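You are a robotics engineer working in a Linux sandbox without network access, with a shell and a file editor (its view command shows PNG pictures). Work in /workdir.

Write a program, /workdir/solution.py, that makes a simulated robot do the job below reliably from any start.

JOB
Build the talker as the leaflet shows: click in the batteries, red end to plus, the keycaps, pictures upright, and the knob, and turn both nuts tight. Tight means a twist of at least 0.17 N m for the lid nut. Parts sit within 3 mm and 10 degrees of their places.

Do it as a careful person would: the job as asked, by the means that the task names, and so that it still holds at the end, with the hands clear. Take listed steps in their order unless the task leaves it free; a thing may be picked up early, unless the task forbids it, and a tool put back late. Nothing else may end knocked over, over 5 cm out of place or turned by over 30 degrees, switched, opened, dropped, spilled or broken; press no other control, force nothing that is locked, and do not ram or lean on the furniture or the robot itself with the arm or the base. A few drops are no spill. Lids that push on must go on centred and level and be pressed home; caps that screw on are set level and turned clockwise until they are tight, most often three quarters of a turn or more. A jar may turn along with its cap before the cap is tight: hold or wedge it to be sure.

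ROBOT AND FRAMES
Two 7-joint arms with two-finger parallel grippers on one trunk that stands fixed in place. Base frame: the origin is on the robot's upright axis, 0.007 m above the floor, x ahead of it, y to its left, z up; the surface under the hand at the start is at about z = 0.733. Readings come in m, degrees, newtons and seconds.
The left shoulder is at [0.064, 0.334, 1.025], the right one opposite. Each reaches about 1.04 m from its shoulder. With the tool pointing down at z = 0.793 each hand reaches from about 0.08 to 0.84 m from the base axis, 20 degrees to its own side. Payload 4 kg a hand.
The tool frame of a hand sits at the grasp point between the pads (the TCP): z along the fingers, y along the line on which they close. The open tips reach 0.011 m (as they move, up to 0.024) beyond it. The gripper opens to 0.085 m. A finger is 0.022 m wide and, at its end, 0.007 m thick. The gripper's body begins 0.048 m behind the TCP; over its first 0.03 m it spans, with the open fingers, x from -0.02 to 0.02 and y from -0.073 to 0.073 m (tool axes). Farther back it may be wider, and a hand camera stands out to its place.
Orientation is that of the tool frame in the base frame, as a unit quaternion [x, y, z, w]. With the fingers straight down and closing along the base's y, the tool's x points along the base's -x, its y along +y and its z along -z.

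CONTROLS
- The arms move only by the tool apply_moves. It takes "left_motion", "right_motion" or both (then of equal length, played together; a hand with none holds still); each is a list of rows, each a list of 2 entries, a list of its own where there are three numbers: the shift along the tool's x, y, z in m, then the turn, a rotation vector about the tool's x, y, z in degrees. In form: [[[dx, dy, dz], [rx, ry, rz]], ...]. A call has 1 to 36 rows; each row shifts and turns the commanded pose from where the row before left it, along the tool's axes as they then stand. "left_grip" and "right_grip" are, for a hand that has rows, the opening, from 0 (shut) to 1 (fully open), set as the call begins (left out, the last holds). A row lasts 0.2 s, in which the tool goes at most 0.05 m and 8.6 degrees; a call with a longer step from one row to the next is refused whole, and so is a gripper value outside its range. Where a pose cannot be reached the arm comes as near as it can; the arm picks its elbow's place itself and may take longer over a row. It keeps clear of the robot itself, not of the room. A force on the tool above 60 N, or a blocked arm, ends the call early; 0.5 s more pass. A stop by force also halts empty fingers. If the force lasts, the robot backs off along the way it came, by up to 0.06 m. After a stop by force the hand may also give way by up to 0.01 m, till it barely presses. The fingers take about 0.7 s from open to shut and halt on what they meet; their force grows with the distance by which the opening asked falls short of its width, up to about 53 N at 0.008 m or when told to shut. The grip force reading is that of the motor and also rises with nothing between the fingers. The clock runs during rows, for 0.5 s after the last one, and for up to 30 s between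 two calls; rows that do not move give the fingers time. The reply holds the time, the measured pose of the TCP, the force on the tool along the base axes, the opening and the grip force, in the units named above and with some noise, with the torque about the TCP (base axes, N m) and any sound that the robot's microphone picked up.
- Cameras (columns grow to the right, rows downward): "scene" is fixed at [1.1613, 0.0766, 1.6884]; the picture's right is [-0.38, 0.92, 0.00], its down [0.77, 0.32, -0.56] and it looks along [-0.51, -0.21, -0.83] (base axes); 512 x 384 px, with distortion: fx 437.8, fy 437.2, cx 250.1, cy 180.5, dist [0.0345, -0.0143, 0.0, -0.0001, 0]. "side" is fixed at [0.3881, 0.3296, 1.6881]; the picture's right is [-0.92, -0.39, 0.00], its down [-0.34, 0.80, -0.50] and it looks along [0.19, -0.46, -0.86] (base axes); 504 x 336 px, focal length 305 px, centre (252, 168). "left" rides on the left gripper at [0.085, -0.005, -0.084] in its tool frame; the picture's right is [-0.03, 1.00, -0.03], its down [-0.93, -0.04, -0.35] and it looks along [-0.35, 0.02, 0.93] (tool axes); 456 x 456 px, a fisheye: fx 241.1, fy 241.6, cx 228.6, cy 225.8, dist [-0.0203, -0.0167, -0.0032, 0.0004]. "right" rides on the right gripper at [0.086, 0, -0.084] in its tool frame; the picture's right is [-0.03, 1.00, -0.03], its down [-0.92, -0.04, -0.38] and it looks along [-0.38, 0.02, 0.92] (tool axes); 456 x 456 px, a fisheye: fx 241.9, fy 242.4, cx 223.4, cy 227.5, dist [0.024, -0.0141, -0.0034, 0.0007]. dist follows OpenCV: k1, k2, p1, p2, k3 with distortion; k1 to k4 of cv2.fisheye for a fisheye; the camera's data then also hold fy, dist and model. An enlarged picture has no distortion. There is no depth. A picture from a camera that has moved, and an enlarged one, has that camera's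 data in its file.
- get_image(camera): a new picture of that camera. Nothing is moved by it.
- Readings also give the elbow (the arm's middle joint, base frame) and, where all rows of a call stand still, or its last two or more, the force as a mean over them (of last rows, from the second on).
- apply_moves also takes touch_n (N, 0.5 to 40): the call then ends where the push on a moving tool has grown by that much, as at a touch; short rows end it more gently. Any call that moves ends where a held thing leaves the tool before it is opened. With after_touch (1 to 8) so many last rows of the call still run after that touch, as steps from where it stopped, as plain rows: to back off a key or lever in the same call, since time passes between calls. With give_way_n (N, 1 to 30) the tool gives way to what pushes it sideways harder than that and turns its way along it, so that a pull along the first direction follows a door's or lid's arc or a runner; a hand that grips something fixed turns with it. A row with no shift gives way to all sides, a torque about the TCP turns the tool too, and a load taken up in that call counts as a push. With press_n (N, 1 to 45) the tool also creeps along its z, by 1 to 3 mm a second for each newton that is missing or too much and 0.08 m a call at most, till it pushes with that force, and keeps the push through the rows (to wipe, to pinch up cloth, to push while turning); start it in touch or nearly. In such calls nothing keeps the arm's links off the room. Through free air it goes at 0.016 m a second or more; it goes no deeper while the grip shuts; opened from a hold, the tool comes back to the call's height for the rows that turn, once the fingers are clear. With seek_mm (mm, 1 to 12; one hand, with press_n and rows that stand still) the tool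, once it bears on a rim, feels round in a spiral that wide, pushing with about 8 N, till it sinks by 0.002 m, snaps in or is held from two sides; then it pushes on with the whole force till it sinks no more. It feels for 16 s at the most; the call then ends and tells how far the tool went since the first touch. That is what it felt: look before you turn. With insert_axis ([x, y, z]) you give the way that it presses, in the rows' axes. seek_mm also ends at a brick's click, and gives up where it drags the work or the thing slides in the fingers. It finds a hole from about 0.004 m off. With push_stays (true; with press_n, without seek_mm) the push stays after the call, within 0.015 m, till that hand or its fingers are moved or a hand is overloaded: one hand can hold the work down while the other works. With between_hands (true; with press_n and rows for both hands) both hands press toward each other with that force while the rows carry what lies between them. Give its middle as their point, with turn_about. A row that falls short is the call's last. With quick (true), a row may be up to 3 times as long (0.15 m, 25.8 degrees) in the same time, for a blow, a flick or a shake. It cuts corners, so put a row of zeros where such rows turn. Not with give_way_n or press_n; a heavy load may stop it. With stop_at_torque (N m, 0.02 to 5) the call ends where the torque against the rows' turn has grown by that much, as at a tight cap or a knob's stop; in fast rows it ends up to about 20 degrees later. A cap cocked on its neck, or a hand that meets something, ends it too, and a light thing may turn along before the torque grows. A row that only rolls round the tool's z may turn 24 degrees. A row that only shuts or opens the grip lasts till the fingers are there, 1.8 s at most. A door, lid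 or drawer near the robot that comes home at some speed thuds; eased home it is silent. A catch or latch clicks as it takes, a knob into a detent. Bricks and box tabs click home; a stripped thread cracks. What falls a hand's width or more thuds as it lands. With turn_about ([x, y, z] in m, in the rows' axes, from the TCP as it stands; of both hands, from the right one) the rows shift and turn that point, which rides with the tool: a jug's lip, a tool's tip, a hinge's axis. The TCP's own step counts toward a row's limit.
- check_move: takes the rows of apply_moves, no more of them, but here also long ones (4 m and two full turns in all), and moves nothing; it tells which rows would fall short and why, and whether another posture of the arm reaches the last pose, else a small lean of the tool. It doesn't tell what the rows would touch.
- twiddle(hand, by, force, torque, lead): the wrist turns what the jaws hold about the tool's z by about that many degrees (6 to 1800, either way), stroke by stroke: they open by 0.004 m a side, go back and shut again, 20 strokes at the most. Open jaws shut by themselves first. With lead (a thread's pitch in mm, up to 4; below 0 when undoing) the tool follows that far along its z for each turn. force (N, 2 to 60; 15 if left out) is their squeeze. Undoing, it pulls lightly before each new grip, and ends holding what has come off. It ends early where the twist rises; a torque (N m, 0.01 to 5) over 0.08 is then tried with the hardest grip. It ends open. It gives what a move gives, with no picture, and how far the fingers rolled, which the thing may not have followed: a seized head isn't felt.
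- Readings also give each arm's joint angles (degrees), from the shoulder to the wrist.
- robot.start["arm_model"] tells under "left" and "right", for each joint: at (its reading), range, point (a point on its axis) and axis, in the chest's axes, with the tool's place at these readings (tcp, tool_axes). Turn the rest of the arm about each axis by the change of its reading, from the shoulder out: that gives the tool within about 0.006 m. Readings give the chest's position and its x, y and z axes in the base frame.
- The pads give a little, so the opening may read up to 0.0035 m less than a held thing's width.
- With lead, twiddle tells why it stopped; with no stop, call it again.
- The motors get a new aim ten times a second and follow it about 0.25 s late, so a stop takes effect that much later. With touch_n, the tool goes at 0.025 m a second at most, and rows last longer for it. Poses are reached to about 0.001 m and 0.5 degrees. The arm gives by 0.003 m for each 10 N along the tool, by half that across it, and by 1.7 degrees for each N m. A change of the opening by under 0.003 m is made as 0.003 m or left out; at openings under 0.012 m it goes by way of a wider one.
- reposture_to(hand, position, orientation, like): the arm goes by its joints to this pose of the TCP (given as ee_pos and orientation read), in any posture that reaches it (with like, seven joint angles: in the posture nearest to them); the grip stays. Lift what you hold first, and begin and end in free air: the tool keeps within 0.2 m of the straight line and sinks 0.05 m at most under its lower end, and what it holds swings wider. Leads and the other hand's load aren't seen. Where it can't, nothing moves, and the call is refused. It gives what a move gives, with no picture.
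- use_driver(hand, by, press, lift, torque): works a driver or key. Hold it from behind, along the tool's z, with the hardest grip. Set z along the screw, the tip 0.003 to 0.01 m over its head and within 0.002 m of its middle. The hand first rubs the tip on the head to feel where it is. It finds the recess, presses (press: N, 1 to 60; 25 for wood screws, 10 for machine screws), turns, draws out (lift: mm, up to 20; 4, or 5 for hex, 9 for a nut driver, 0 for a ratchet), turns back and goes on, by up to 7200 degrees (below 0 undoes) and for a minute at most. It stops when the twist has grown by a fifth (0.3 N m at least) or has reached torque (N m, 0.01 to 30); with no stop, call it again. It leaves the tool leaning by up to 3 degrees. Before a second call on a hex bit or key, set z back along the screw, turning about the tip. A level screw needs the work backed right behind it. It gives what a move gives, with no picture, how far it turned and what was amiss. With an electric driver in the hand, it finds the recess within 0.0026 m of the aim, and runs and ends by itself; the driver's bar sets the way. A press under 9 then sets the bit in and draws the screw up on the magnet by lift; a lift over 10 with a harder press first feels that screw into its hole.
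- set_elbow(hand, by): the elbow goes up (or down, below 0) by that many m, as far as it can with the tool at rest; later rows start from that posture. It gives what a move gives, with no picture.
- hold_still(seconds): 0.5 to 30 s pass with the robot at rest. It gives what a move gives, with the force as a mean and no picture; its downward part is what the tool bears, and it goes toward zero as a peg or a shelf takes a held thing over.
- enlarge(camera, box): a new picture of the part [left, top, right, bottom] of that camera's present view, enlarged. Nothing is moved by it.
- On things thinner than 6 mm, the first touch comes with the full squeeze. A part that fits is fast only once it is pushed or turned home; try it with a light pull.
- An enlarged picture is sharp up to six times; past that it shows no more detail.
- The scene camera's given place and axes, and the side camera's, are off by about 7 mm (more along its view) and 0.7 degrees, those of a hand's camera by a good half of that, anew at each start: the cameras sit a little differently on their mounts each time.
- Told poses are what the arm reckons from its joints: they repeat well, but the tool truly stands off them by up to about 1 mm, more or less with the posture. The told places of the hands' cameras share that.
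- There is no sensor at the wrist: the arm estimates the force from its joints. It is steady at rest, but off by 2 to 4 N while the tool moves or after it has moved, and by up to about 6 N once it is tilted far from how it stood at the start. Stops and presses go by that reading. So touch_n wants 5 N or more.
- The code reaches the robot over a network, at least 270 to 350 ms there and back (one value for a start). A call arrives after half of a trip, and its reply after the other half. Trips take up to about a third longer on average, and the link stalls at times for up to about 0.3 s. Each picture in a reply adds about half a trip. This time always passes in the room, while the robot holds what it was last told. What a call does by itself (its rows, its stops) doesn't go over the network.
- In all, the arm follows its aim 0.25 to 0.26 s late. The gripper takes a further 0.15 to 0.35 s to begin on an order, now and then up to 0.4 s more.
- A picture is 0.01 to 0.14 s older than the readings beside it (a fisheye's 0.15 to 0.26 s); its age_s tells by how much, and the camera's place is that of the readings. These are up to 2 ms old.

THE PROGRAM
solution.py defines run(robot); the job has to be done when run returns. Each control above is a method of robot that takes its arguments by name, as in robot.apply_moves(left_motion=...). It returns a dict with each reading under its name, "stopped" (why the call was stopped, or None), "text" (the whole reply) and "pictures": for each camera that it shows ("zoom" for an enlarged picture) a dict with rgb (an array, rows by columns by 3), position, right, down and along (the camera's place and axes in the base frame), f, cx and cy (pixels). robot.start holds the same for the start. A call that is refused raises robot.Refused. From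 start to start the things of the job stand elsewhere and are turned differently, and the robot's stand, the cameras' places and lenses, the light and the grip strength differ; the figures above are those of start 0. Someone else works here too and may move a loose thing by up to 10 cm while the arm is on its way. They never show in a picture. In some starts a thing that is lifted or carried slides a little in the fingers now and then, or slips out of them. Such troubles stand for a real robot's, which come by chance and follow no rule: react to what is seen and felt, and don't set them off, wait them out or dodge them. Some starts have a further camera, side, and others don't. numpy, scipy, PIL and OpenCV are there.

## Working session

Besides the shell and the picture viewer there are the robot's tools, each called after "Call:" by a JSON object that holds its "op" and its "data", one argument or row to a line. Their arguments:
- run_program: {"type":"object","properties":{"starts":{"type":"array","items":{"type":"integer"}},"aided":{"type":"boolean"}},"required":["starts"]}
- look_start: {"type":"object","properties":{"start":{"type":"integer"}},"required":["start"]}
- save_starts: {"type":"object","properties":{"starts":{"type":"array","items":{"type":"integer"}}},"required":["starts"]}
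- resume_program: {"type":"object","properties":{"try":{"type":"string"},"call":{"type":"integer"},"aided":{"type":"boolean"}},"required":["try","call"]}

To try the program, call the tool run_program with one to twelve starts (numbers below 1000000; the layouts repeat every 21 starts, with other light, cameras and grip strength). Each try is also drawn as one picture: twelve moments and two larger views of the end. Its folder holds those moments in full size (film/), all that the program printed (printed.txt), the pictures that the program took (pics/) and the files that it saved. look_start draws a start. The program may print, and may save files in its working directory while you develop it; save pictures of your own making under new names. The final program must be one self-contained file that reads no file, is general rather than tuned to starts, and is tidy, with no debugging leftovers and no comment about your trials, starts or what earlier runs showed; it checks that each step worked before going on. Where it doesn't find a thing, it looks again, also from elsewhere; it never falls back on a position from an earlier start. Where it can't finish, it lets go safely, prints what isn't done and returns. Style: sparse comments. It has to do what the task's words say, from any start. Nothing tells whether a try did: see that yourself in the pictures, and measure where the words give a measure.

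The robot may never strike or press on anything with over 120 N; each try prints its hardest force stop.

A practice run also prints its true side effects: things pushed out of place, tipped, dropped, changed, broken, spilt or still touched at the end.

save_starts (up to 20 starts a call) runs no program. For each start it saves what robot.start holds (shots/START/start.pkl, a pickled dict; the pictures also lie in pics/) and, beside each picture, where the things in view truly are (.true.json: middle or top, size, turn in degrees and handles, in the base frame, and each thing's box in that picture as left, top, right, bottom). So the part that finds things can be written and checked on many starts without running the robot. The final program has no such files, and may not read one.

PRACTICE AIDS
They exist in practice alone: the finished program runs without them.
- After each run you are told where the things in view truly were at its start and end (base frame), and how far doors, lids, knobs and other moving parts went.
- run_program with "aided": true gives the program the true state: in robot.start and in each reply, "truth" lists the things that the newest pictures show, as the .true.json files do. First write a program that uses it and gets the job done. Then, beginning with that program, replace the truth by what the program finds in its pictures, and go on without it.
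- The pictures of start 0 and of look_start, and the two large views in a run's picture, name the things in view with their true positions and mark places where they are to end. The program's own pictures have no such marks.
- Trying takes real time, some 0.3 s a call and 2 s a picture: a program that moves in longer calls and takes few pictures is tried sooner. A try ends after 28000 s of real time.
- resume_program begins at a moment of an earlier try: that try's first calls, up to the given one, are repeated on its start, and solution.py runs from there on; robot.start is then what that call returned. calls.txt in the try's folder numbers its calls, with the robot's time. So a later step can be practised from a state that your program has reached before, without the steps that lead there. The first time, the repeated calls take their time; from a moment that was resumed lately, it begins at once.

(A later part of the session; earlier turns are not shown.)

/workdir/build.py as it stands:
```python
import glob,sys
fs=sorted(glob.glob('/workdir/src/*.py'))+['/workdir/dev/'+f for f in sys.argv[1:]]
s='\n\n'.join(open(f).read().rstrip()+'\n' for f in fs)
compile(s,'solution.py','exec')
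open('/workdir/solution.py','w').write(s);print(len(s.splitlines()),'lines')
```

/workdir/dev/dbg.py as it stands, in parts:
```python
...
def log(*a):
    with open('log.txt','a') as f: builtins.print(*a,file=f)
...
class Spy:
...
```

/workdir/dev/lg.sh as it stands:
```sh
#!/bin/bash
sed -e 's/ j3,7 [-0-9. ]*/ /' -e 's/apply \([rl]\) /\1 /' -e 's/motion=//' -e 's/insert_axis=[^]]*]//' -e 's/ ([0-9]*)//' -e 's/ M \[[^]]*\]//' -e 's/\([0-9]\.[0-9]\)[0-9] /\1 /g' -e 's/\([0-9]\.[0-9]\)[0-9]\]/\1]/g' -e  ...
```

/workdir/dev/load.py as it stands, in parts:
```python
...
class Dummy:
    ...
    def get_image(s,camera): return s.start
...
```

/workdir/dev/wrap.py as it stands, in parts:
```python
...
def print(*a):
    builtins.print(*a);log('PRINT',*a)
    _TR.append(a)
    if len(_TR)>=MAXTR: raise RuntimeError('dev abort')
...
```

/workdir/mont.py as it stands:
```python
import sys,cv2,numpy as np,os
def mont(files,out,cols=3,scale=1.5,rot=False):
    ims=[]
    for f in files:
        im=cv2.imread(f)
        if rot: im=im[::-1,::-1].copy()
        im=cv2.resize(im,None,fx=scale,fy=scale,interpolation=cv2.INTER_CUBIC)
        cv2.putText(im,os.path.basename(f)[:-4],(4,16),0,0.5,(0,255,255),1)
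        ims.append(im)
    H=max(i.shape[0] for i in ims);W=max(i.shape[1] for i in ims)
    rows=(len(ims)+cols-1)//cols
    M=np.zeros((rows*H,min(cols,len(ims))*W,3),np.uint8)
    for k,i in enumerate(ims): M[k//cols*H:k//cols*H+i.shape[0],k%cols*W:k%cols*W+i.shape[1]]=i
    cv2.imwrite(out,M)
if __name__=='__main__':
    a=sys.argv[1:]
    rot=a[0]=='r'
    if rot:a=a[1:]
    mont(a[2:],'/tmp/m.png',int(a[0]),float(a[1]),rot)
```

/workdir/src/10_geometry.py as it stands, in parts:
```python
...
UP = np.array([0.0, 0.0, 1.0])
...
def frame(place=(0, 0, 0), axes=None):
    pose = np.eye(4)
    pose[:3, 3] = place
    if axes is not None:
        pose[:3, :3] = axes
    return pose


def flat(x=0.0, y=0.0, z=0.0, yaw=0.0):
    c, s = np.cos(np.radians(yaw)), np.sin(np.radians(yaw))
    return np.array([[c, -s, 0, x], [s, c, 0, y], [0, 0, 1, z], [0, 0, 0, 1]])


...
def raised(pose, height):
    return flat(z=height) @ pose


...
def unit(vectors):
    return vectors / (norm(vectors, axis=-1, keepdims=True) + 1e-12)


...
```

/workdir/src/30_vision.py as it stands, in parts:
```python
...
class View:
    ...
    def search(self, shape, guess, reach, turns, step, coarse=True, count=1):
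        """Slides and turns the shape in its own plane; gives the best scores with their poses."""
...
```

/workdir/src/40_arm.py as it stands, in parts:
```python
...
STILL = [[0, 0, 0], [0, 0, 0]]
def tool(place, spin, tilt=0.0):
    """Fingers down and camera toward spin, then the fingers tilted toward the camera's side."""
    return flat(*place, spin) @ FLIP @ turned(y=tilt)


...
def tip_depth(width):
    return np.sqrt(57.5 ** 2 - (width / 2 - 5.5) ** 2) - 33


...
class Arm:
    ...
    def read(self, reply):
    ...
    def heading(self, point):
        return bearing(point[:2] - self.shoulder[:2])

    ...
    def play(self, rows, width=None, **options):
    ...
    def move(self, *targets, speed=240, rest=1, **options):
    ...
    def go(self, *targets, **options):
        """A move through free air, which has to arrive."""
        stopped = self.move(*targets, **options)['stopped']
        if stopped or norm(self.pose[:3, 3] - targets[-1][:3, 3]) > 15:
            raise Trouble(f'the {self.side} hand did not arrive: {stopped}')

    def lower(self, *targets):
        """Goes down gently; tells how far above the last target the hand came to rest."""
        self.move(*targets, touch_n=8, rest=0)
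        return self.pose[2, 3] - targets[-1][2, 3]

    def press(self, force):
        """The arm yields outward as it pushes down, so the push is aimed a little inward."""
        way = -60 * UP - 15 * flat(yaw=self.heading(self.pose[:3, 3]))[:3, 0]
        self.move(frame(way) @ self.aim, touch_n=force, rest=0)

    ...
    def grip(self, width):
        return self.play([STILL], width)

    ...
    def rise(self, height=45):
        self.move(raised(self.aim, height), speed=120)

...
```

View /tmp/m.png

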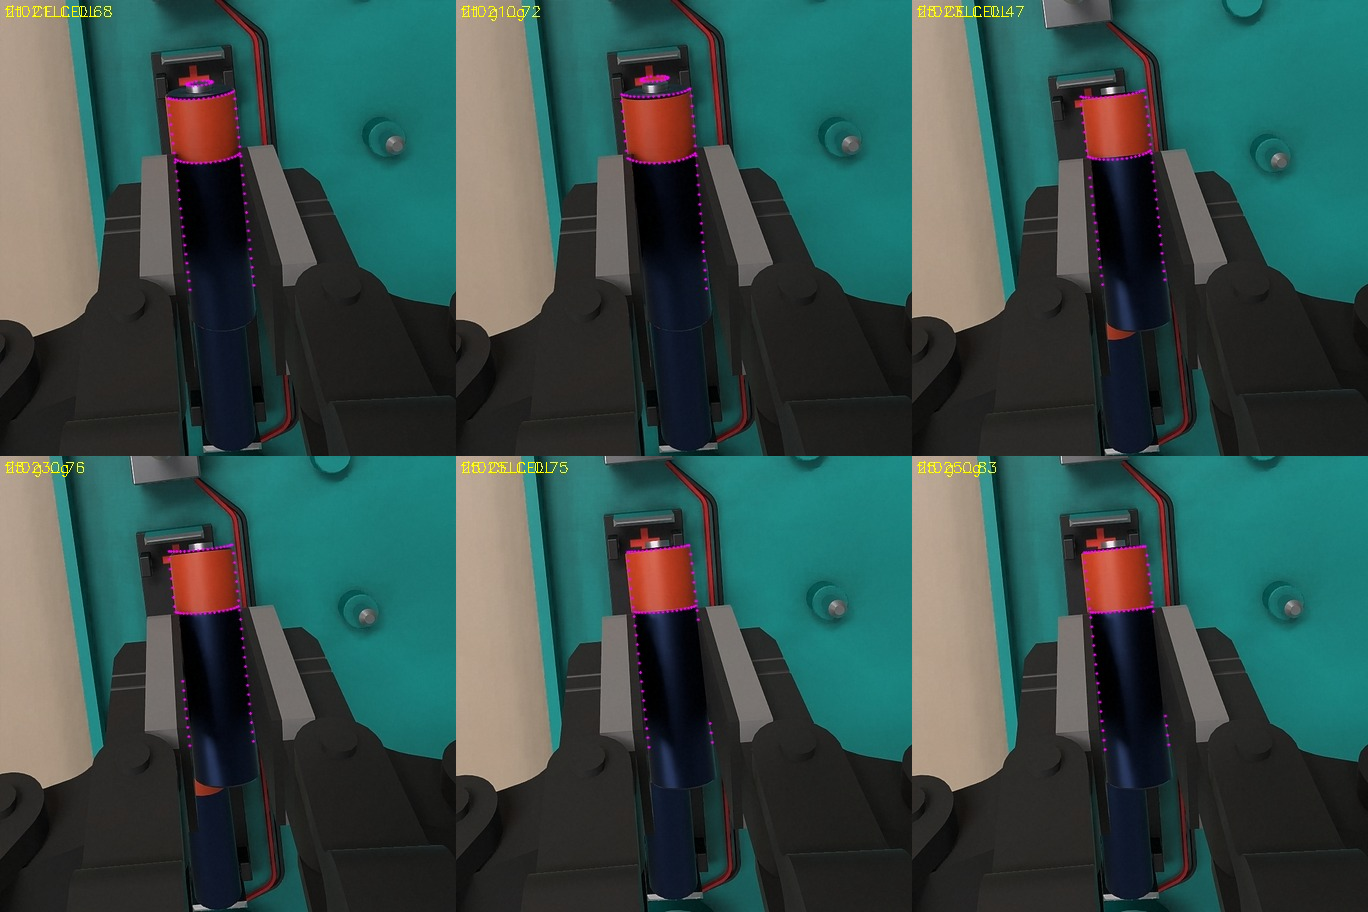

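```bash
cd /workdir; cat > dev/gs.py <<'E'
import re,glob,sys,numpy as np
np.set_printoptions(suppress=True,precision=1,linewidth=200)
def Q(l): return float(re.search(r'q=([\d.]+)',l)[1]),np.array([float(x) for x in l[l.rfind('[')+1:l.rfind(']')].split()])
n=0
for r in sys.argv[1:]:
  for f in sorted(glob.glob(f'runs/{r}_*/log.txt')):
    L=open(f).read().split('\n');ctx=''
    for i,l in enumerate(L):
        if l.startswith('## '): ctx=l[3:]
        if 'gauge' in l and 'calib' not in ctx and 'fit' in L[i-1]:
            n+=1
            (q0,d0),(q1,d1)=Q(L[i-1]),Q(l)
            if np.linalg.norm(d1[:3])>2.2 or np.linalg.norm(d0[:3])>1.8 or abs(d1[3:]).max()>3: print(f[5:-8],L[i-1].split()[:2],ctx[:32],q0,d0,q1,d1)
print(n)
E
python3 dev/gs.py 027 030 031
```

```text
027_start13 ['fit32', 'more'] seat right spin90 tilt0 w36 call 0.8 [ 0.5 -0.3 -0.4 -0.4 -0.7  0.4] 0.84 [ 0.3 -2.  -2.1 -1.7 -0.3  0.2]
030_start1 ['fit53', 'yes'] seat left spin90 tilt8 w36 call  0.6 [-1.3  3.4 -1.5  0.8  1.7  0. ] 0.9 [-0.9  0.2 -6.  -0.8  0.2  0.1]
030_start1 ['fit85', 'KNOB'] seat left spin120 tilt0 w25.5 ca 0.68 [ 0.6  1.8  0.1  0.2  0.1 -1.2] 0.69 [ 0.2  1.8 -0.4  0.1 -0.5 -1.1]
030_start20 ['fit27', 'BOARD'] seat right spin180 tilt22 w15.6  0.78 [ 1.1  0.3 -1.7 -0.   0.1  0.2] 0.78 [ 1.1  0.3 -1.5  0.1 -0.1  0.2]
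030_start20 ['fit37', 'more'] set_down right  spin90 tilt0 w36 0.83 [-0.4 -0.3 -0.6  0.3 -0.1 -0.1] 0.84 [-0.8 -2.3 -2.7 -1.   0.6 -0.4]
030_start20 ['fit39', 'more'] seat right spin180 tilt8 w36 cal 0.79 [ 1.  -0.3 -2.  -1.6 -1.2 -0.6] 0.8 [ 1.1  0.3 -2.5  0.7 -1.1  0.2]
030_start20 ['fit41', 'more'] set_down right  spin180 tilt8 w3 0.81 [-0.2 -0.8  0.2 -0.8  0.1 -0.5] 0.83 [-2.  -0.5  2.3 -0.1  2.2 -0.2]
030_start20 ['fit53', 'eat'] seat right spin180 tilt15 w36 ca 0.77 [-0.7  0.7 -0.9  0.7  0.8 -0.2] 0.78 [ 0.6  0.1 -2.7 -1.1 -1.1 -0.6]
030_start4 ['fit23', 'CELL'] seat right spin180 tilt8 w14.1 c 0.0 [ 3.5  3.1  0.  -0.   0.  -8.2] 0.0 [  5.5   2.1  -8.   -0.    0.  -13.2]
031_start2 ['fit34', 'more'] seat right spin90 tilt8 w36 call 0.73 [ 0.3  2.6 -0.5  1.7  0.3 -0.3] 0.85 [ 1.  -1.6 -5.5 -2.  -1.4  0.6]
031_start2 ['fit66', 'LID'] set_down left  spin270 tilt15 w7 0.95 [ 0.3  1.7 -2.3  2.4 -0.2 -0.1] 0.95 [ 0.3  1.7 -2.3  2.4 -0.2 -0.1]
031_start20 ['fit34', 'more'] set_down right  spin270 tilt0 w3 0.81 [ 0.2  0.1 -0.2 -0.7 -0.2 -0.5] 0.81 [ 0.4  1.9 -2.   0.3 -0.2 -0.6]
031_start20 ['fit36', 'more'] seat left spin180 tilt15 w36 cal 0.87 [-0.   1.9  0.3  0.  -0.  -0.6] 0.9 [ 0.5  1.9 -0.3  0.3 -1.  -0.6]
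031_start3 ['fit10', 'CELL'] set_down right  spin0 tilt43 w14 0.73 [ 0.4  0.3 -0.4  0.   1.9  0.5] 0.76 [-0.   1.1  3.7 -0.   1.8 -1.2]
031_start3 ['fit22', 'SPEAKER'] set_down right  spin60 tilt50 w3 0.97 [ 0.1  0.4 -0.6  0.8  0.1 -0. ] 0.97 [ 0.2 -0.2  2.8  0.3 -0.6  8.2]
031_start3 ['fit24', 'SPEAKER'] seat right spin150 tilt22 w38 ca 0.87 [-0.2 -0.1 -0.6 -0.1  0.2 -0. ] 0.88 [-0.3  0.1  0.  -0.1  0.2 -4.8]
031_start4 ['fit73', 'NUT'] seat left spin0 tilt0 w24 call 2 0.82 [ 1.6  2.5 -0.4 -0.4  0.   0.1] 0.82 [ 1.7  2.7 -0.6 -0.2 -0.   0.2]
031_start5 ['fit73', 'NUT'] seat right spin0 tilt0 w24 call  0.62 [-2.6 -1.6  0.9 -0.1  0.1 -2.6] 0.82 [-0.  -0.  -2.3  0.   0.1 -2.6]
031_start7 ['fit14', 'CELL'] set_down right  spin270 tilt0 w4 0.75 [ 0.3 -0.6  0.4 -0.   1.4  1.3] 0.78 [-0.  -1.6  1.6 -0.   2.4  1.8]
031_start7 ['fit21', 'CELL'] seat left spin0 tilt15 w14.1 cal 0.68 [ 0.2  0.2  0.1  0.  -0.1  0.8] 0.72 [ 2.1  1.   5.3  0.  -2.1 -0.3]
031_start7 ['fit23', 'CELL'] seat left spin0 tilt15 w14.1 cal 0.47 [-0.4 -0.5 -2.8 -0.   2.6  1.2] 0.76 [-0.3 -0.4 -1.5 -0.1  6.7  0.8]
031_start7 ['fit25', 'CELL'] seat left spin0 tilt15 w14.1 cal 0.75 [-0.8 -0.6 -3.9 -0.   3.2  0.2] 0.83 [-1.2 -0.7 -4.3 -0.   6.   0. ]
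031_start7 ['fit27', 'CELL'] set_down left  spin0 tilt15 w14. 0.77 [-0.1  0.4 -0.3 -0.1  0.9 -0.4] 0.83 [ 0.3  1.   4.4 -0.1  1.2 -0.6]
031_start7 ['fit36', 'SPEAKER'] seat left spin150 tilt15 w38 cal 0.93 [-0.3 -1.5  1.1 -0.2 -0.4 -0. ] 0.93 [-0.2 -1.5  1.1 -0.2 -0.5 -0. ]
031_start7 ['fit91', 'NUT'] seat left spin0 tilt0 w24 call 4 0.77 [ 0.5  0.2 -0.3 -0.2  0.1  9.1] 0.78 [ 0.6 -0.1 -0.6 -0.4  0.1  9.1]
182
```

```bash
cd /workdir; for r in 027 030 031; do for d in runs/${r}_start*; do s=${d##*start}; bash dev/lg.sh $r $s | grep -B5 -A4 '## push_home' | cut -c1-150 | sed "s/^/$r $s /"; done; done | head -50; grep -l "left the tool" runs/*/log.txt; bash dev/lg.sh 024 0 | grep -B4 -A4 "left the tool"
```

```text
027 13 133 301.1 r touch_n=8 2 [700.8 -200.8 796.4 y-23.3 t0.2] F [1.8 2.2 2.3] w 35.9 20.8 {STOP2} 
027 13 134 303.2 r press_n=42 6 [701.1 -199.9 794.8 y-23.4 t0.3] F [-14.6 -2.0 39.6] w 35.9 20.8 
027 13 135 305.9 r 1 grip=0.481 [701.0 -200.6 794.6 y-23.4 t0.2] F [1.4 1.3 3.1] w 41.6 0.1 
027 13 136 307.1 r 2 [700.8 -200.5 812.7 y-23.4 t0.2] F [1.8 -0.5 2.6] w 41.6 0.0 
027 13 137 308.4 r 2 [701.5 -200.7 839.4 y-23.4 t0.2] F [0.9 0.2 1.0] w 41.6 0.0 
027 13 ## push_home right more keycap call 137
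027 13 138 310.1 r 1 grip=0.0 [701.4 -200.8 838.9 y-23.4 t0.2] F [1.0 0.2 1.0] w 0.0 15.8 
027 13 139 311.7 r 4 [698.8 -200.1 809.8 y-23.4 t0.2] F [0.4 -1.6 2.0] w 0.0 15.8 
027 13 140 313.8 r press_n=42 6 [700.3 -200.1 805.1 y-23.4 t0.5] F [-12.7 -5.3 38.6] w 0.0 11.1 {'heard': 'snap'} 
027 13 141 315.1 r 2 [699.5 -200.1 822.3 y-23.4 t0.2] F [1.9 -1.3 3.1] w 0.0 15.2 
027 13 --
027 13 401 1116.6 r press_n=10 seek_mm=3 6 [706.5 -348.1 804.8 y7.6 t0.5] F [2.0 0.8 0.5] w 26.0 21.0 {'stopped': 'stopped in row 6 (right hand): it sank and
027 13 402 1118.8 r press_n=42 6 [709.1 -347.6 797.8 y7.6 t0.9] F [-9.8 0.2 35.7] w 26.0 20.7 
027 13 403 1121.5 r 1 grip=0.365 [708.8 -347.8 798.0 y7.6 t0.9] F [1.0 -0.5 0.0] w 30.9 0.0 
027 13 404 1122.7 r 2 [706.6 -348.3 815.5 y7.6 t0.9] F [3.3 -1.4 0.2] w 30.9 0.1 
027 13 405 1124.0 r 2 [709.3 -348.1 843.4 y7.6 t0.8] F [1.8 -0.4 1.0] w 30.9 0.1 
027 13 ## push_home right knob call 405
027 13 406 1125.5 r 1 grip=0.0 [709.3 -348.0 843.4 y7.6 t0.8] F [1.8 -0.4 1.1] w 0.0 16.9 
027 13 407 1127.1 r 4 [705.8 -347.9 819.7 y7.6 t0.8] F [1.2 -0.7 0.8] w 0.0 17.3 
027 13 408 1129.2 r press_n=42 6 [706.3 -347.6 815.7 y7.6 t0.8] F [-14.5 -1.7 39.6] w 0.0 11.0 {'heard': 'snap'} 
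027 13 409 1130.5 r 2 [706.0 -347.9 832.6 y7.6 t0.8] F [1.2 1.8 -2.1] w 0.0 16.9 
031 7 448 879.6 l touch_n=8 2 [691.1 49.2 804.2 y-31.6 t7.9] F [-2.1 -1.4 4.3] w 26.0 23.0 
031 7 449 881.7 l press_n=42 6 [689.9 49.6 797.1 y-31.5 t9.4] F [-2.7 -1.0 34.2] w 25.7 22.7 
031 7 450 884.0 l 1 grip=0.361 [690.2 49.7 797.1 y-31.5 t9.4] F [-0.7 0.5 0.6] w 30.8 0.0 
031 7 451 885.2 l 2 [683.6 52.3 812.0 y-31.6 t7.9] F [1.7 -1.4 -0.8] w 30.8 0.0 
031 7 452 886.5 l 2 [690.2 49.4 842.5 y-31.6 t9.4] F [1.0 1.3 -0.4] w 30.8 0.1 
031 7 ## push_home left knob call 452
031 7 453 888.1 l 1 grip=0.0 [690.2 49.9 842.0 y-31.6 t9.4] F [0.1 1.0 -1.1] w 0.0 18.5 
031 7 454 890.4 l touch_n=8 2 [688.6 51.6 816.9 y-31.5 t9.4] F [0.0 0.7 2.6] w 0.0 13.2 {STOP2} 
031 7 455 892.5 l press_n=42 6 [686.1 52.1 814.7 y-31.7 t10.6] F [-6.5 5.3 38.9] w 0.0 13.4 
031 7 456 893.8 l 2 [681.6 53.5 827.4 y-31.6 t9.3] F [0.2 0.8 -1.0] w 0.0 18.5 
runs/011_start0/log.txt
runs/026_start0/log.txt
```

Call:
{"op": "save_starts", "data": {
  "starts": [1001,2002,3003,4004,5005,6006,7007,8008,9009,10010,11011,12012,13013,14014,15015,16016,17017,18018,19019,20020]
}}

```text
shots/1001: start.pkl, pics/000_scene.true.json, pics/000_right.true.json, pics/000_left.true.json, pics/000_side.true.json
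shots/2002: start.pkl, 
shots/3003: start.pkl, pics/000_scene.true.json, pics/000_right.true.json, pics/000_left.true.json, pics/000_side.true.json
shots/4004: start.pkl, pics/000_scene.true.json, pics/000_right.true.json, pics/000_left.true.json, pics/000_side.true.json
shots/5005: start.pkl, 
shots/6006: start.pkl, pics/000_scene.true.json, pics/000_right.true.json, pics/000_left.true.json, pics/000_side.true.json
shots/7007: start.pkl, pics/000_scene.true.json, pics/000_right.true.json, pics/000_left.true.json, pics/000_side.true.json
shots/8008: start.pkl, 
shots/9009: start.pkl, pics/000_scene.true.json, pics/000_right.true.json, pics/000_left.true.json, pics/000_side.true.json
shots/10010: start.pkl, pics/000_scene.true.json, pics/000_right.true.json, pics/000_left.true.json, pics/000_side.true.json
shots/11011: start.pkl, 
shots/12012: start.pkl, pics/000_scene.true.json, pics/000_right.true.json, pics/000_left.true.json, pics/000_side.true.json
shots/13013: start.pkl, pics/000_scene.true.json, pics/000_right.true.json, pics/000_left.true.json, pics/000_side.true.json
shots/14014: start.pkl, pics/000_scene.true.json, pics/000_right.true.json, pics/000_left.true.json, pics/000_side.true.json
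shots/15015: start.pkl, pics/000_scene.true.json, pics/000_right.true.json, pics/000_left.true.json, pics/000_side.true.json
shots/16016: start.pkl, pics/000_scene.true.json, pics/000_right.true.json, pics/000_left.true.json, pics/000_side.true.json
shots/17017: start.pkl, 
shots/18018: start.pkl, pics/000_scene.true.json, pics/000_right.true.json, pics/000_left.true.json, pics/000_side.true.json
shots/19019: start.pkl, pics/000_scene.true.json, pics/000_right.true.json, pics/000_left.true.json, pics/000_side.true.json
shots/20020: start.pkl, 
```

```bash
cd /workdir; ls shots/2002/pics shots/7/pics; python3 - <<'E'
import json,glob
n=0
for f in glob.glob('shots/*/pics/000_scene.true.json'):
    d=json.load(open(f));d=d['things'] if isinstance(d,dict) else d;n+=1
    for t in d:
        if t.get('tilt'): print(f,t['name'],t['tilt'])
print(n)
for s in (0,21,42,3003,6006,9009):
    d=json.load(open(f'shots/{s}/pics/000_scene.true.json'));d=d['things'] if isinstance(d,dict) else d
    print(s,[(t['name'][:4],t['centre'][:2],t['yaw']) for t in d[:1]+d[4:8]])
E
bash dev/lg.sh 026 0 | grep -B5 -A3 "left the tool"; bash dev/lg.sh 031 7 | tail -22 | head -20
```

```text
shots/2002/pics:
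000_left.json
000_left.png
000_right.json
000_right.png
000_scene.json
000_scene.png
000_side.json
000_side.png

shots/7/pics:
000_left.json
000_left.png
000_right.json
000_right.png
000_scene.json
000_scene.png
000_side.json
000_side.png
shots/11/pics/000_scene.true.json battery rest 180
shots/13/pics/000_scene.true.json battery rest 180
shots/14014/pics/000_scene.true.json battery rest 180
shots/19/pics/000_scene.true.json battery rest 180
35
0 [('talk', [0.677, -0.195], -108.0), ('batt', [0.472, -0.594], -32.0), ('batt', [0.44, -0.451], -73.0), ('more', [0.595, -0.458], 34.0), ('drin', [0.601, -0.643], -3.0)]
21 [('talk', [0.677, -0.195], -108.0), ('batt', [0.472, -0.594], -32.0), ('batt', [0.44, -0.451], -73.0), ('more', [0.595, -0.458], 34.0), ('drin', [0.601, -0.643], -3.0)]
42 [('talk', [0.677, -0.195], -108.0), ('batt', [0.472, -0.594], -32.0), ('batt', [0.44, -0.451], -73.0), ('more', [0.595, -0.458], 34.0), ('drin', [0.601, -0.643], -3.0)]
3003 [('talk', [0.677, -0.195], -108.0), ('batt', [0.472, -0.594], -32.0), ('batt', [0.44, -0.451], -73.0), ('more', [0.595, -0.458], 34.0), ('drin', [0.601, -0.643], -3.0)]
6006 [('talk', [0.677, -0.195], -108.0), ('batt', [0.472, -0.594], -32.0), ('batt', [0.44, -0.451], -73.0), ('more', [0.595, -0.458], 34.0), ('drin', [0.601, -0.643], -3.0)]
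9009 [('talk', [0.677, -0.195], -108.0), ('batt', [0.472, -0.594], -32.0), ('batt', [0.44, -0.451], -73.0), ('more', [0.595, -0.458], 34.0), ('drin', [0.601, -0.643], -3.0)]
 fit11 CELL q=0.9 [579.8 -379.8 740.5 y102.6 t0.0] d [ 0.2 0.0 0.7 0. -0. 0.2]
67 176.8 r touch_n=8 2 [580.1 -379.7 759.8 y-77.5 t0.1] F [-0.9 -0.8 -1.5] w 26.4 0.0 
68 178.7 r 1 grip=0.0 [579.8 -379.7 759.3 y-77.5 t0.1] F [-0.9 -0.6 -1.2] w 13.5 52.8 
69 179.7 r 1 [579.4 -379.8 779.8 y-77.5 t0.1] F [-0.7 -0.7 -1.7] w 13.5 53.1 
## seat right spin180 tilt0 w14.1 call 69
70 181.7 r 21 [627.8 -337.6 785.8 y-37.8 t0.3] F [0.3 -0.3 -1.7] w 0.0 42.3 {'stopped': 'stopped in row 6 (right hand): the held thing left the tool; the commanded pose is now the measured one' 'stopped in row 6 (right h
PRINT Trying again: the right hand did not arrive: stopped in row 6 (right hand): the held thing left the tool; the commanded pose is now the measured one
## clear_hands call 70
71 182.7 r 1 grip=0.0 [627.8 -337.5 785.7 y-37.8 t0.3] F [0.1 -0.5 -1.4] w 0.0 42.5 
72 184.5 r 1 grip=0.059 [627.8 -337.6 785.7 y-37.8 t0.3] F [0.2 -0.6 -1.3] w 6.0 0.1 
445 875.2 l 12 [691.2 49.7 838.6 y-31.7 t7.8] F [0.8 -0.3 -0.5] w 26.0 22.8 
 fit99 KNOB q=0.6 [692.3 48.8 808.6 y-152.3 t0.4] d [ 1.1 -0.7 -0.8 -0.3 -0.0 -0.3]
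 gauge q=0.6 [692.4 48.8 808.6 y-152.3 t0.3] d [ 1.0 -0.7 -0.7 -0.3 0.0 -0.3]
 fit100 other q=0.8 [684.6 146.9 740.5 y-121.8 t0.0] d [ 0.5 -0.6 0.4 -0. 0. -0. ]
448 879.6 l touch_n=8 2 [691.1 49.2 804.2 y-31.6 t7.9] F [-2.1 -1.4 4.3] w 26.0 23.0 
449 881.7 l press_n=42 6 [689.9 49.6 797.1 y-31.5 t9.4] F [-2.7 -1.0 34.2] w 25.7 22.7 
450 884.0 l 1 grip=0.361 [690.2 49.7 797.1 y-31.5 t9.4] F [-0.7 0.5 0.6] w 30.8 0.0 
451 885.2 l 2 [683.6 52.3 812.0 y-31.6 t7.9] F [1.7 -1.4 -0.8] w 30.8 0.0 
452 886.5 l 2 [690.2 49.4 842.5 y-31.6 t9.4] F [1.0 1.3 -0.4] w 30.8 0.1 
## push_home left knob call 452
453 888.1 l 1 grip=0.0 [690.2 49.9 842.0 y-31.6 t9.4] F [0.1 1.0 -1.1] w 0.0 18.5 
454 890.4 l touch_n=8 2 [688.6 51.6 816.9 y-31.5 t9.4] F [0.0 0.7 2.6] w 0.0 13.2 {STOP2} 
455 892.5 l press_n=42 6 [686.1 52.1 814.7 y-31.7 t10.6] F [-6.5 5.3 38.9] w 0.0 13.4 
456 893.8 l 2 [681.6 53.5 827.4 y-31.6 t9.3] F [0.2 0.8 -1.0] w 0.0 18.5 
457 895.1 l 2 [686.6 52.6 860.5 y-31.5 t10.5] F [-0.2 1.0 -0.2] w 0.0 17.8 
## inspect left knob call 457
458 897.1 l 1 grip=1.0 [686.1 52.1 860.1 y-31.7 t10.9] F [-0.8 1.5 -0.2] w 85.2 0.1 
 fit101 other q=0.8 [684.5 146.5 740.4 y-121.7 t0.0] d [ 0.3 0.0 0.4 -0. 0. 0.1 ]
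 fit102 KNOB q=0.5 [692.3 48.0 773.4 y-129.4 t0.0] d [-0.3 0.5 0. -0. -0. -7.6]
PRINT The talker is built.
```

```bash
cd /workdir; cat > dev/x12.py <<'E'
def run(robot):
    robot=Spy(robot)
    arm=Arm(robot,'left')
    arm.grip(0)
    def tr():
        r=robot.get_image(camera='left')
        log([ (t['name'],t['centre'],t['foot_top_z'],t['tilt']) for t in r.get('truth',[]) if 'knob' in t['name'] or 'case' in t['name']])
    tr()
    hand=tool((692.3,48.2,789.6),-31.6,8)@flat(z=-tip_depth(0))
    for k in range(4):
        arm.go(raised(hand,20));arm.lower(hand)
        if k==0: arm.press(30)
        if k==1: arm.press(38)
        if k==2: arm.play([STILL]*12,press_n=45)
        if k==3: arm.play([STILL]*3,press_n=12);arm.press(38)
        arm.rise(60);tr()
        if arm.clicked: break
E
python3 build.py dbg.py x12.py
```

```text
1510 lines
```

Call:
{"op": "resume_program", "data": {
  "try": "031_start7",
  "call": 457,
  "aided": true
}}

```text
start 7: the program ran to its end; ended at 921 s after 18 calls; force stops 0; side effects: none; picture: runs/034_start7/film.png
truly, at the start (base frame, m): 
truly, at the end (base frame, m):
```

```bash
cd /workdir; bash dev/lg.sh 033 7
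```

```text
sed: can't read /workdir/runs/033_start7/log.txt: No such file or directory
```

```bash
cd /workdir; bash dev/lg.sh 034 7; R=runs/031_start7; python3 mont.py 3 1 $R/fit099_g.jpg $R/fit101_other.jpg $R/fit102_KNOB.jpg
```

```text
2 896.6 l 1 grip=0.0 [686.4 53.0 859.6 y-31.5 t10.4] F [-0.1 0.9 -0.3] w 0.0 18.5 
[]
4 898.4 l 2 [688.6 49.7 833.3 y-31.7 t8.3] F [-1.9 2.3 -0.4] w 0.0 18.6 
5 900.0 l touch_n=8 1 [690.2 50.2 816.8 y-31.6 t8.2] F [-2.2 0.4 4.2] w 0.0 18.8 
6 902.2 l touch_n=30 2 [689.9 50.8 816.8 y-31.7 t8.8] F [-1.1 0.9 2.3] w 0.0 13.8 {STOP2} 
7 903.9 l 4 [690.3 49.8 873.5 y-31.6 t8.2] F [-0.1 1.3 -1.7] w 0.0 18.4 
[]
9 905.8 l 2 [689.6 50.1 833.3 y-31.6 t7.8] F [-1.5 -0.2 0.5] w 0.0 18.9 
10 907.8 l touch_n=8 1 [689.8 50.0 816.7 y-31.6 t7.9] F [-0.3 1.8 1.4] w 0.0 18.1 {STOP1} 
11 910.5 l touch_n=38 2 [689.0 50.6 816.4 y-31.6 t8.6] F [-0.1 0.8 5.9] w 0.0 12.7 {STOP2} 
12 912.2 l 4 [689.2 50.3 873.5 y-31.6 t8.0] F [0.4 0.6 -1.8] w 0.0 18.4 
[]
14 914.0 l 2 [688.7 49.5 831.1 y-31.6 t7.4] F [-0.9 0.4 0.0] w 0.0 18.5 
15 915.6 l touch_n=8 1 [689.4 50.2 816.3 y-31.6 t7.5] F [-2.5 1.7 4.3] w 0.0 13.3 
16 918.9 l press_n=45 12 [697.4 45.6 814.0 y-31.4 t8.4] F [-12.1 8.6 43.3] w 0.0 12.7 
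17 920.5 l 4 [693.8 47.5 836.6 y-31.5 t7.6] F [-0.5 0.2 0.5] w 0.0 18.3 {'heard': 'snap'} 
[]
```

View /tmp/m.png

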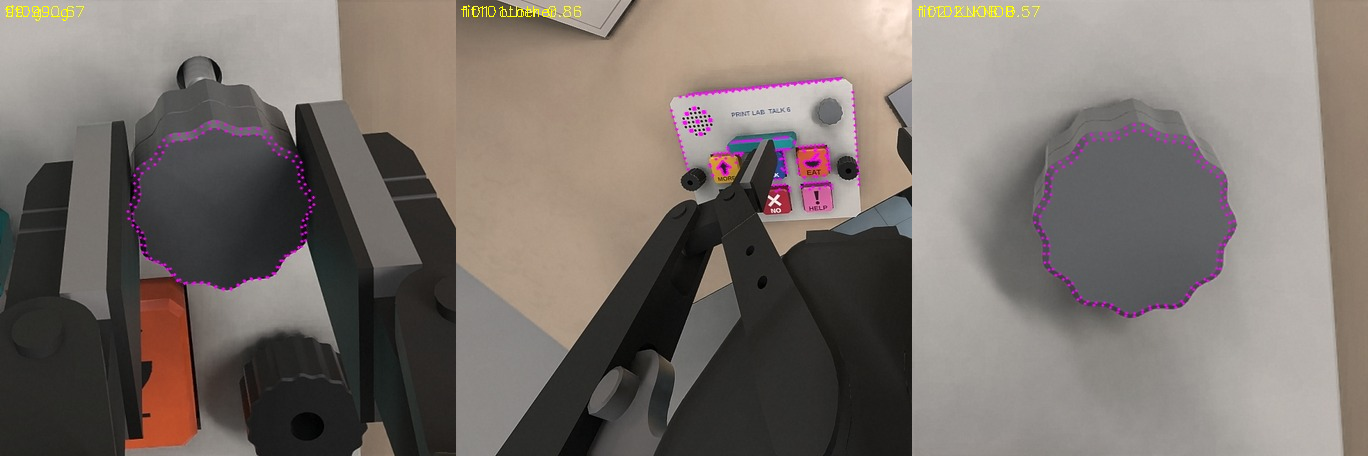

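```bash
cd /workdir; cat > dev/x12.py <<'E'
def run(robot):
    robot=Spy(robot)
    arm=Arm(robot,'left')
    arm.grip(0)
    hand=tool((692.3,48.2,789.6),-31.6,8)@flat(z=-tip_depth(0))
    arm.go(raised(hand,20));arm.lower(hand)
    way = unit(-UP - 0.25 * flat(yaw=arm.heading(arm.pose[:3, 3]))[:3, 0])
    for f in (25,30,34,37,40,42,45):
        arm.play([STILL]*12,press_n=f,insert_axis=list(way @ arm.pose[:3, :3]))
        if arm.clicked: break
    arm.move(frame(20*way)@arm.aim,touch_n=5,rest=0)
    arm.rise(60)
E
python3 build.py dbg.py x12.py
```

```text
1505 lines
```

Call:
{"op": "resume_program", "data": {
  "try": "031_start7",
  "call": 457,
  "aided": true
}}

```text
start 7: the program ran to its end; ended at 926 s after 13 calls; force stops 0; side effects: none; picture: runs/035_start7/film.png
truly, at the start (base frame, m): 
truly, at the end (base frame, m):
```

```bash
cd /workdir; bash dev/lg.sh 035 7
```

```text
2 896.6 l 1 grip=0.0 [686.4 53.0 859.6 y-31.5 t10.4] F [-0.1 0.9 -0.3] w 0.0 18.5 
3 897.9 l 2 [689.0 50.3 832.8 y-31.6 t8.3] F [0.5 -0.8 -0.7] w 0.0 18.6 
4 899.5 l touch_n=8 1 [690.2 49.6 816.7 y-31.6 t8.2] F [-0.6 0.8 3.2] w 0.0 13.4 
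5 902.7 l press_n=25 12 [688.3 50.4 814.4 y-31.7 t8.9] F [-2.7 2.9 26.6] w 0.0 12.9 
6 905.9 l press_n=30 12 [688.3 50.5 814.3 y-31.8 t9.2] F [-3.7 3.8 32.3] w 0.0 12.6 
7 909.2 l press_n=34 12 [688.4 50.5 814.2 y-31.7 t9.3] F [-4.5 4.4 37.0] w 0.0 13.4 
8 912.4 l press_n=37 12 [688.5 50.4 814.1 y-31.7 t9.4] F [-4.6 4.4 40.0] w 0.0 12.9 
9 915.6 l press_n=40 12 [688.6 50.4 814.1 y-31.7 t9.6] F [-4.5 3.5 43.4] w 0.0 13.2 
10 918.8 l press_n=42 12 [688.7 50.3 814.1 y-31.7 t9.8] F [-4.1 3.6 45.1] w 0.0 12.9 
11 922.6 l press_n=45 12 [690.1 50.0 816.8 y-31.7 t10.0] F [1.1 0.8 2.7] w 0.0 12.8 {'stopped': 'stopped in row 12 (left hand): the arm was blocked; the commanded pose is now the measured one' 'stops so far': 1 'stopped 
12 923.9 l touch_n=5 1 [690.0 50.0 816.9 y-31.8 t9.8] F [0.1 0.6 1.9] w 0.0 18.5 {STOP1 'stops so far': 1 'stopped in row 1 (left hand)': "the force on the tool changed by as much as was asked; the commanded pose now lie
13 925.5 l 4 [690.0 50.1 876.0 y-31.7 t9.9] F [-1.2 1.1 0.9] w 0.0 18.9 {'stops so far': 1} 
```

```bash
cd /workdir; cat > dev/x12.py <<'E'
def run(robot):
    robot=Spy(robot)
    arm=Arm(robot,'left')
    arm.grip(0)
    hand=tool((692.3,48.2,789.6),-31.6,8)@flat(x=-10,z=-tip_depth(0))
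    arm.go(raised(hand,20));arm.lower(hand)
    for f in (15,20,25,30,34,38,40):
        arm.press(f)
        if arm.clicked: break
    arm.rise(60)
E
python3 build.py dbg.py x12.py
```

```text
1503 lines
```

Call:
{"op": "resume_program", "data": {
  "try": "031_start7",
  "call": 457,
  "aided": true
}}

```text
start 7: the program ran to its end; ended at 917 s after 12 calls; force stops 0; side effects: none; picture: runs/036_start7/film.png
truly, at the start (base frame, m): 
truly, at the end (base frame, m):
```

```bash
cd /workdir; bash dev/lg.sh 036 7
```

```text
2 896.6 l 1 grip=0.0 [686.4 53.0 859.6 y-31.5 t10.4] F [-0.1 0.9 -0.3] w 0.0 18.5 
3 898.0 l 2 [680.5 54.9 831.3 y-31.7 t8.3] F [0.5 -0.3 -0.3] w 0.0 18.6 
4 899.6 l touch_n=8 1 [681.4 55.1 815.4 y-31.6 t8.2] F [-2.2 0.6 4.4] w 0.0 13.4 
5 901.5 l touch_n=15 2 [681.1 55.3 815.1 y-31.8 t8.7] F [-0.6 0.3 2.6] w 0.0 13.1 {STOP1} 
6 903.3 l touch_n=20 2 [681.0 55.5 814.9 y-31.8 t8.6] F [-2.5 0.6 6.6] w 0.0 13.4 {STOP1} 
7 905.5 l touch_n=25 2 [680.7 55.7 814.3 y-31.8 t10.1] F [-0.3 1.7 5.4] w 0.0 12.8 {STOP2} 
8 908.0 l touch_n=30 2 [681.0 55.2 813.9 y-31.9 t12.0] F [-1.0 2.4 4.4] w 0.0 13.2 {STOP2} 
9 910.4 l touch_n=34 2 [679.4 55.9 813.2 y-32.0 t14.0] F [-2.2 1.0 5.6] w 0.0 13.1 {STOP2} 
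10 913.0 l touch_n=38 2 [679.4 55.3 811.6 y-32.0 t17.1] F [-2.3 2.0 3.7] w 0.0 13.2 {STOP2} 
11 915.7 l touch_n=40 2 [679.7 55.2 808.3 y-32.2 t20.3] F [-1.1 0.2 0.4] w 0.0 12.7 {STOP2} 
12 917.3 l 4 [679.6 55.3 867.8 y-32.1 t20.1] F [-0.2 1.0 -0.5] w 0.0 18.7 
```

```bash
cd /workdir; sed -i 's/flat(x=-10,/flat(x=10,/' dev/x12.py; python3 build.py dbg.py x12.py
```

```text
1503 lines
```

Call:
{"op": "resume_program", "data": {
  "try": "031_start7",
  "call": 457,
  "aided": true
}}

```text
start 7: the program ran to its end; ended at 910 s after 9 calls; force stops 0; side effects: none; picture: runs/037_start7/film.png
truly, at the start (base frame, m): 
truly, at the end (base frame, m):
```

```bash
cd /workdir; bash dev/lg.sh 037 7
```

```text
2 896.6 l 1 grip=0.0 [686.4 53.0 859.6 y-31.5 t10.4] F [-0.1 0.9 -0.3] w 0.0 18.5 
3 898.0 l 2 [696.9 44.6 834.6 y-31.6 t8.3] F [0.6 -0.4 -0.8] w 0.0 18.6 
4 899.8 l touch_n=8 1 [698.2 44.2 816.9 y-31.6 t8.1] F [-1.1 0.5 2.5] w 0.0 16.7 
5 901.5 l touch_n=15 2 [698.0 44.4 816.9 y-31.6 t8.2] F [-0.9 0.1 1.2] w 0.0 13.1 {STOP1} 
6 903.4 l touch_n=20 2 [697.9 44.4 816.9 y-31.7 t8.7] F [-1.0 -0.3 0.5] w 0.0 18.8 {STOP1} 
7 905.5 l touch_n=25 2 [697.9 44.5 816.9 y-31.6 t8.7] F [0.0 0.9 1.7] w 0.0 16.1 {STOP1} 
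8 908.0 l touch_n=30 2 [698.0 44.6 815.7 y-31.5 t8.6] F [-0.6 1.5 1.2] w 0.0 18.5 {STOP2 'heard': 'snap' 'stopped in row 2 (left hand)': "the force on the tool changed by as much as was asked; the commanded pose now lies
9 909.6 l 4 [698.1 43.8 875.9 y-31.5 t8.3] F [-0.3 0.3 -1.1] w 0.0 18.4 
```

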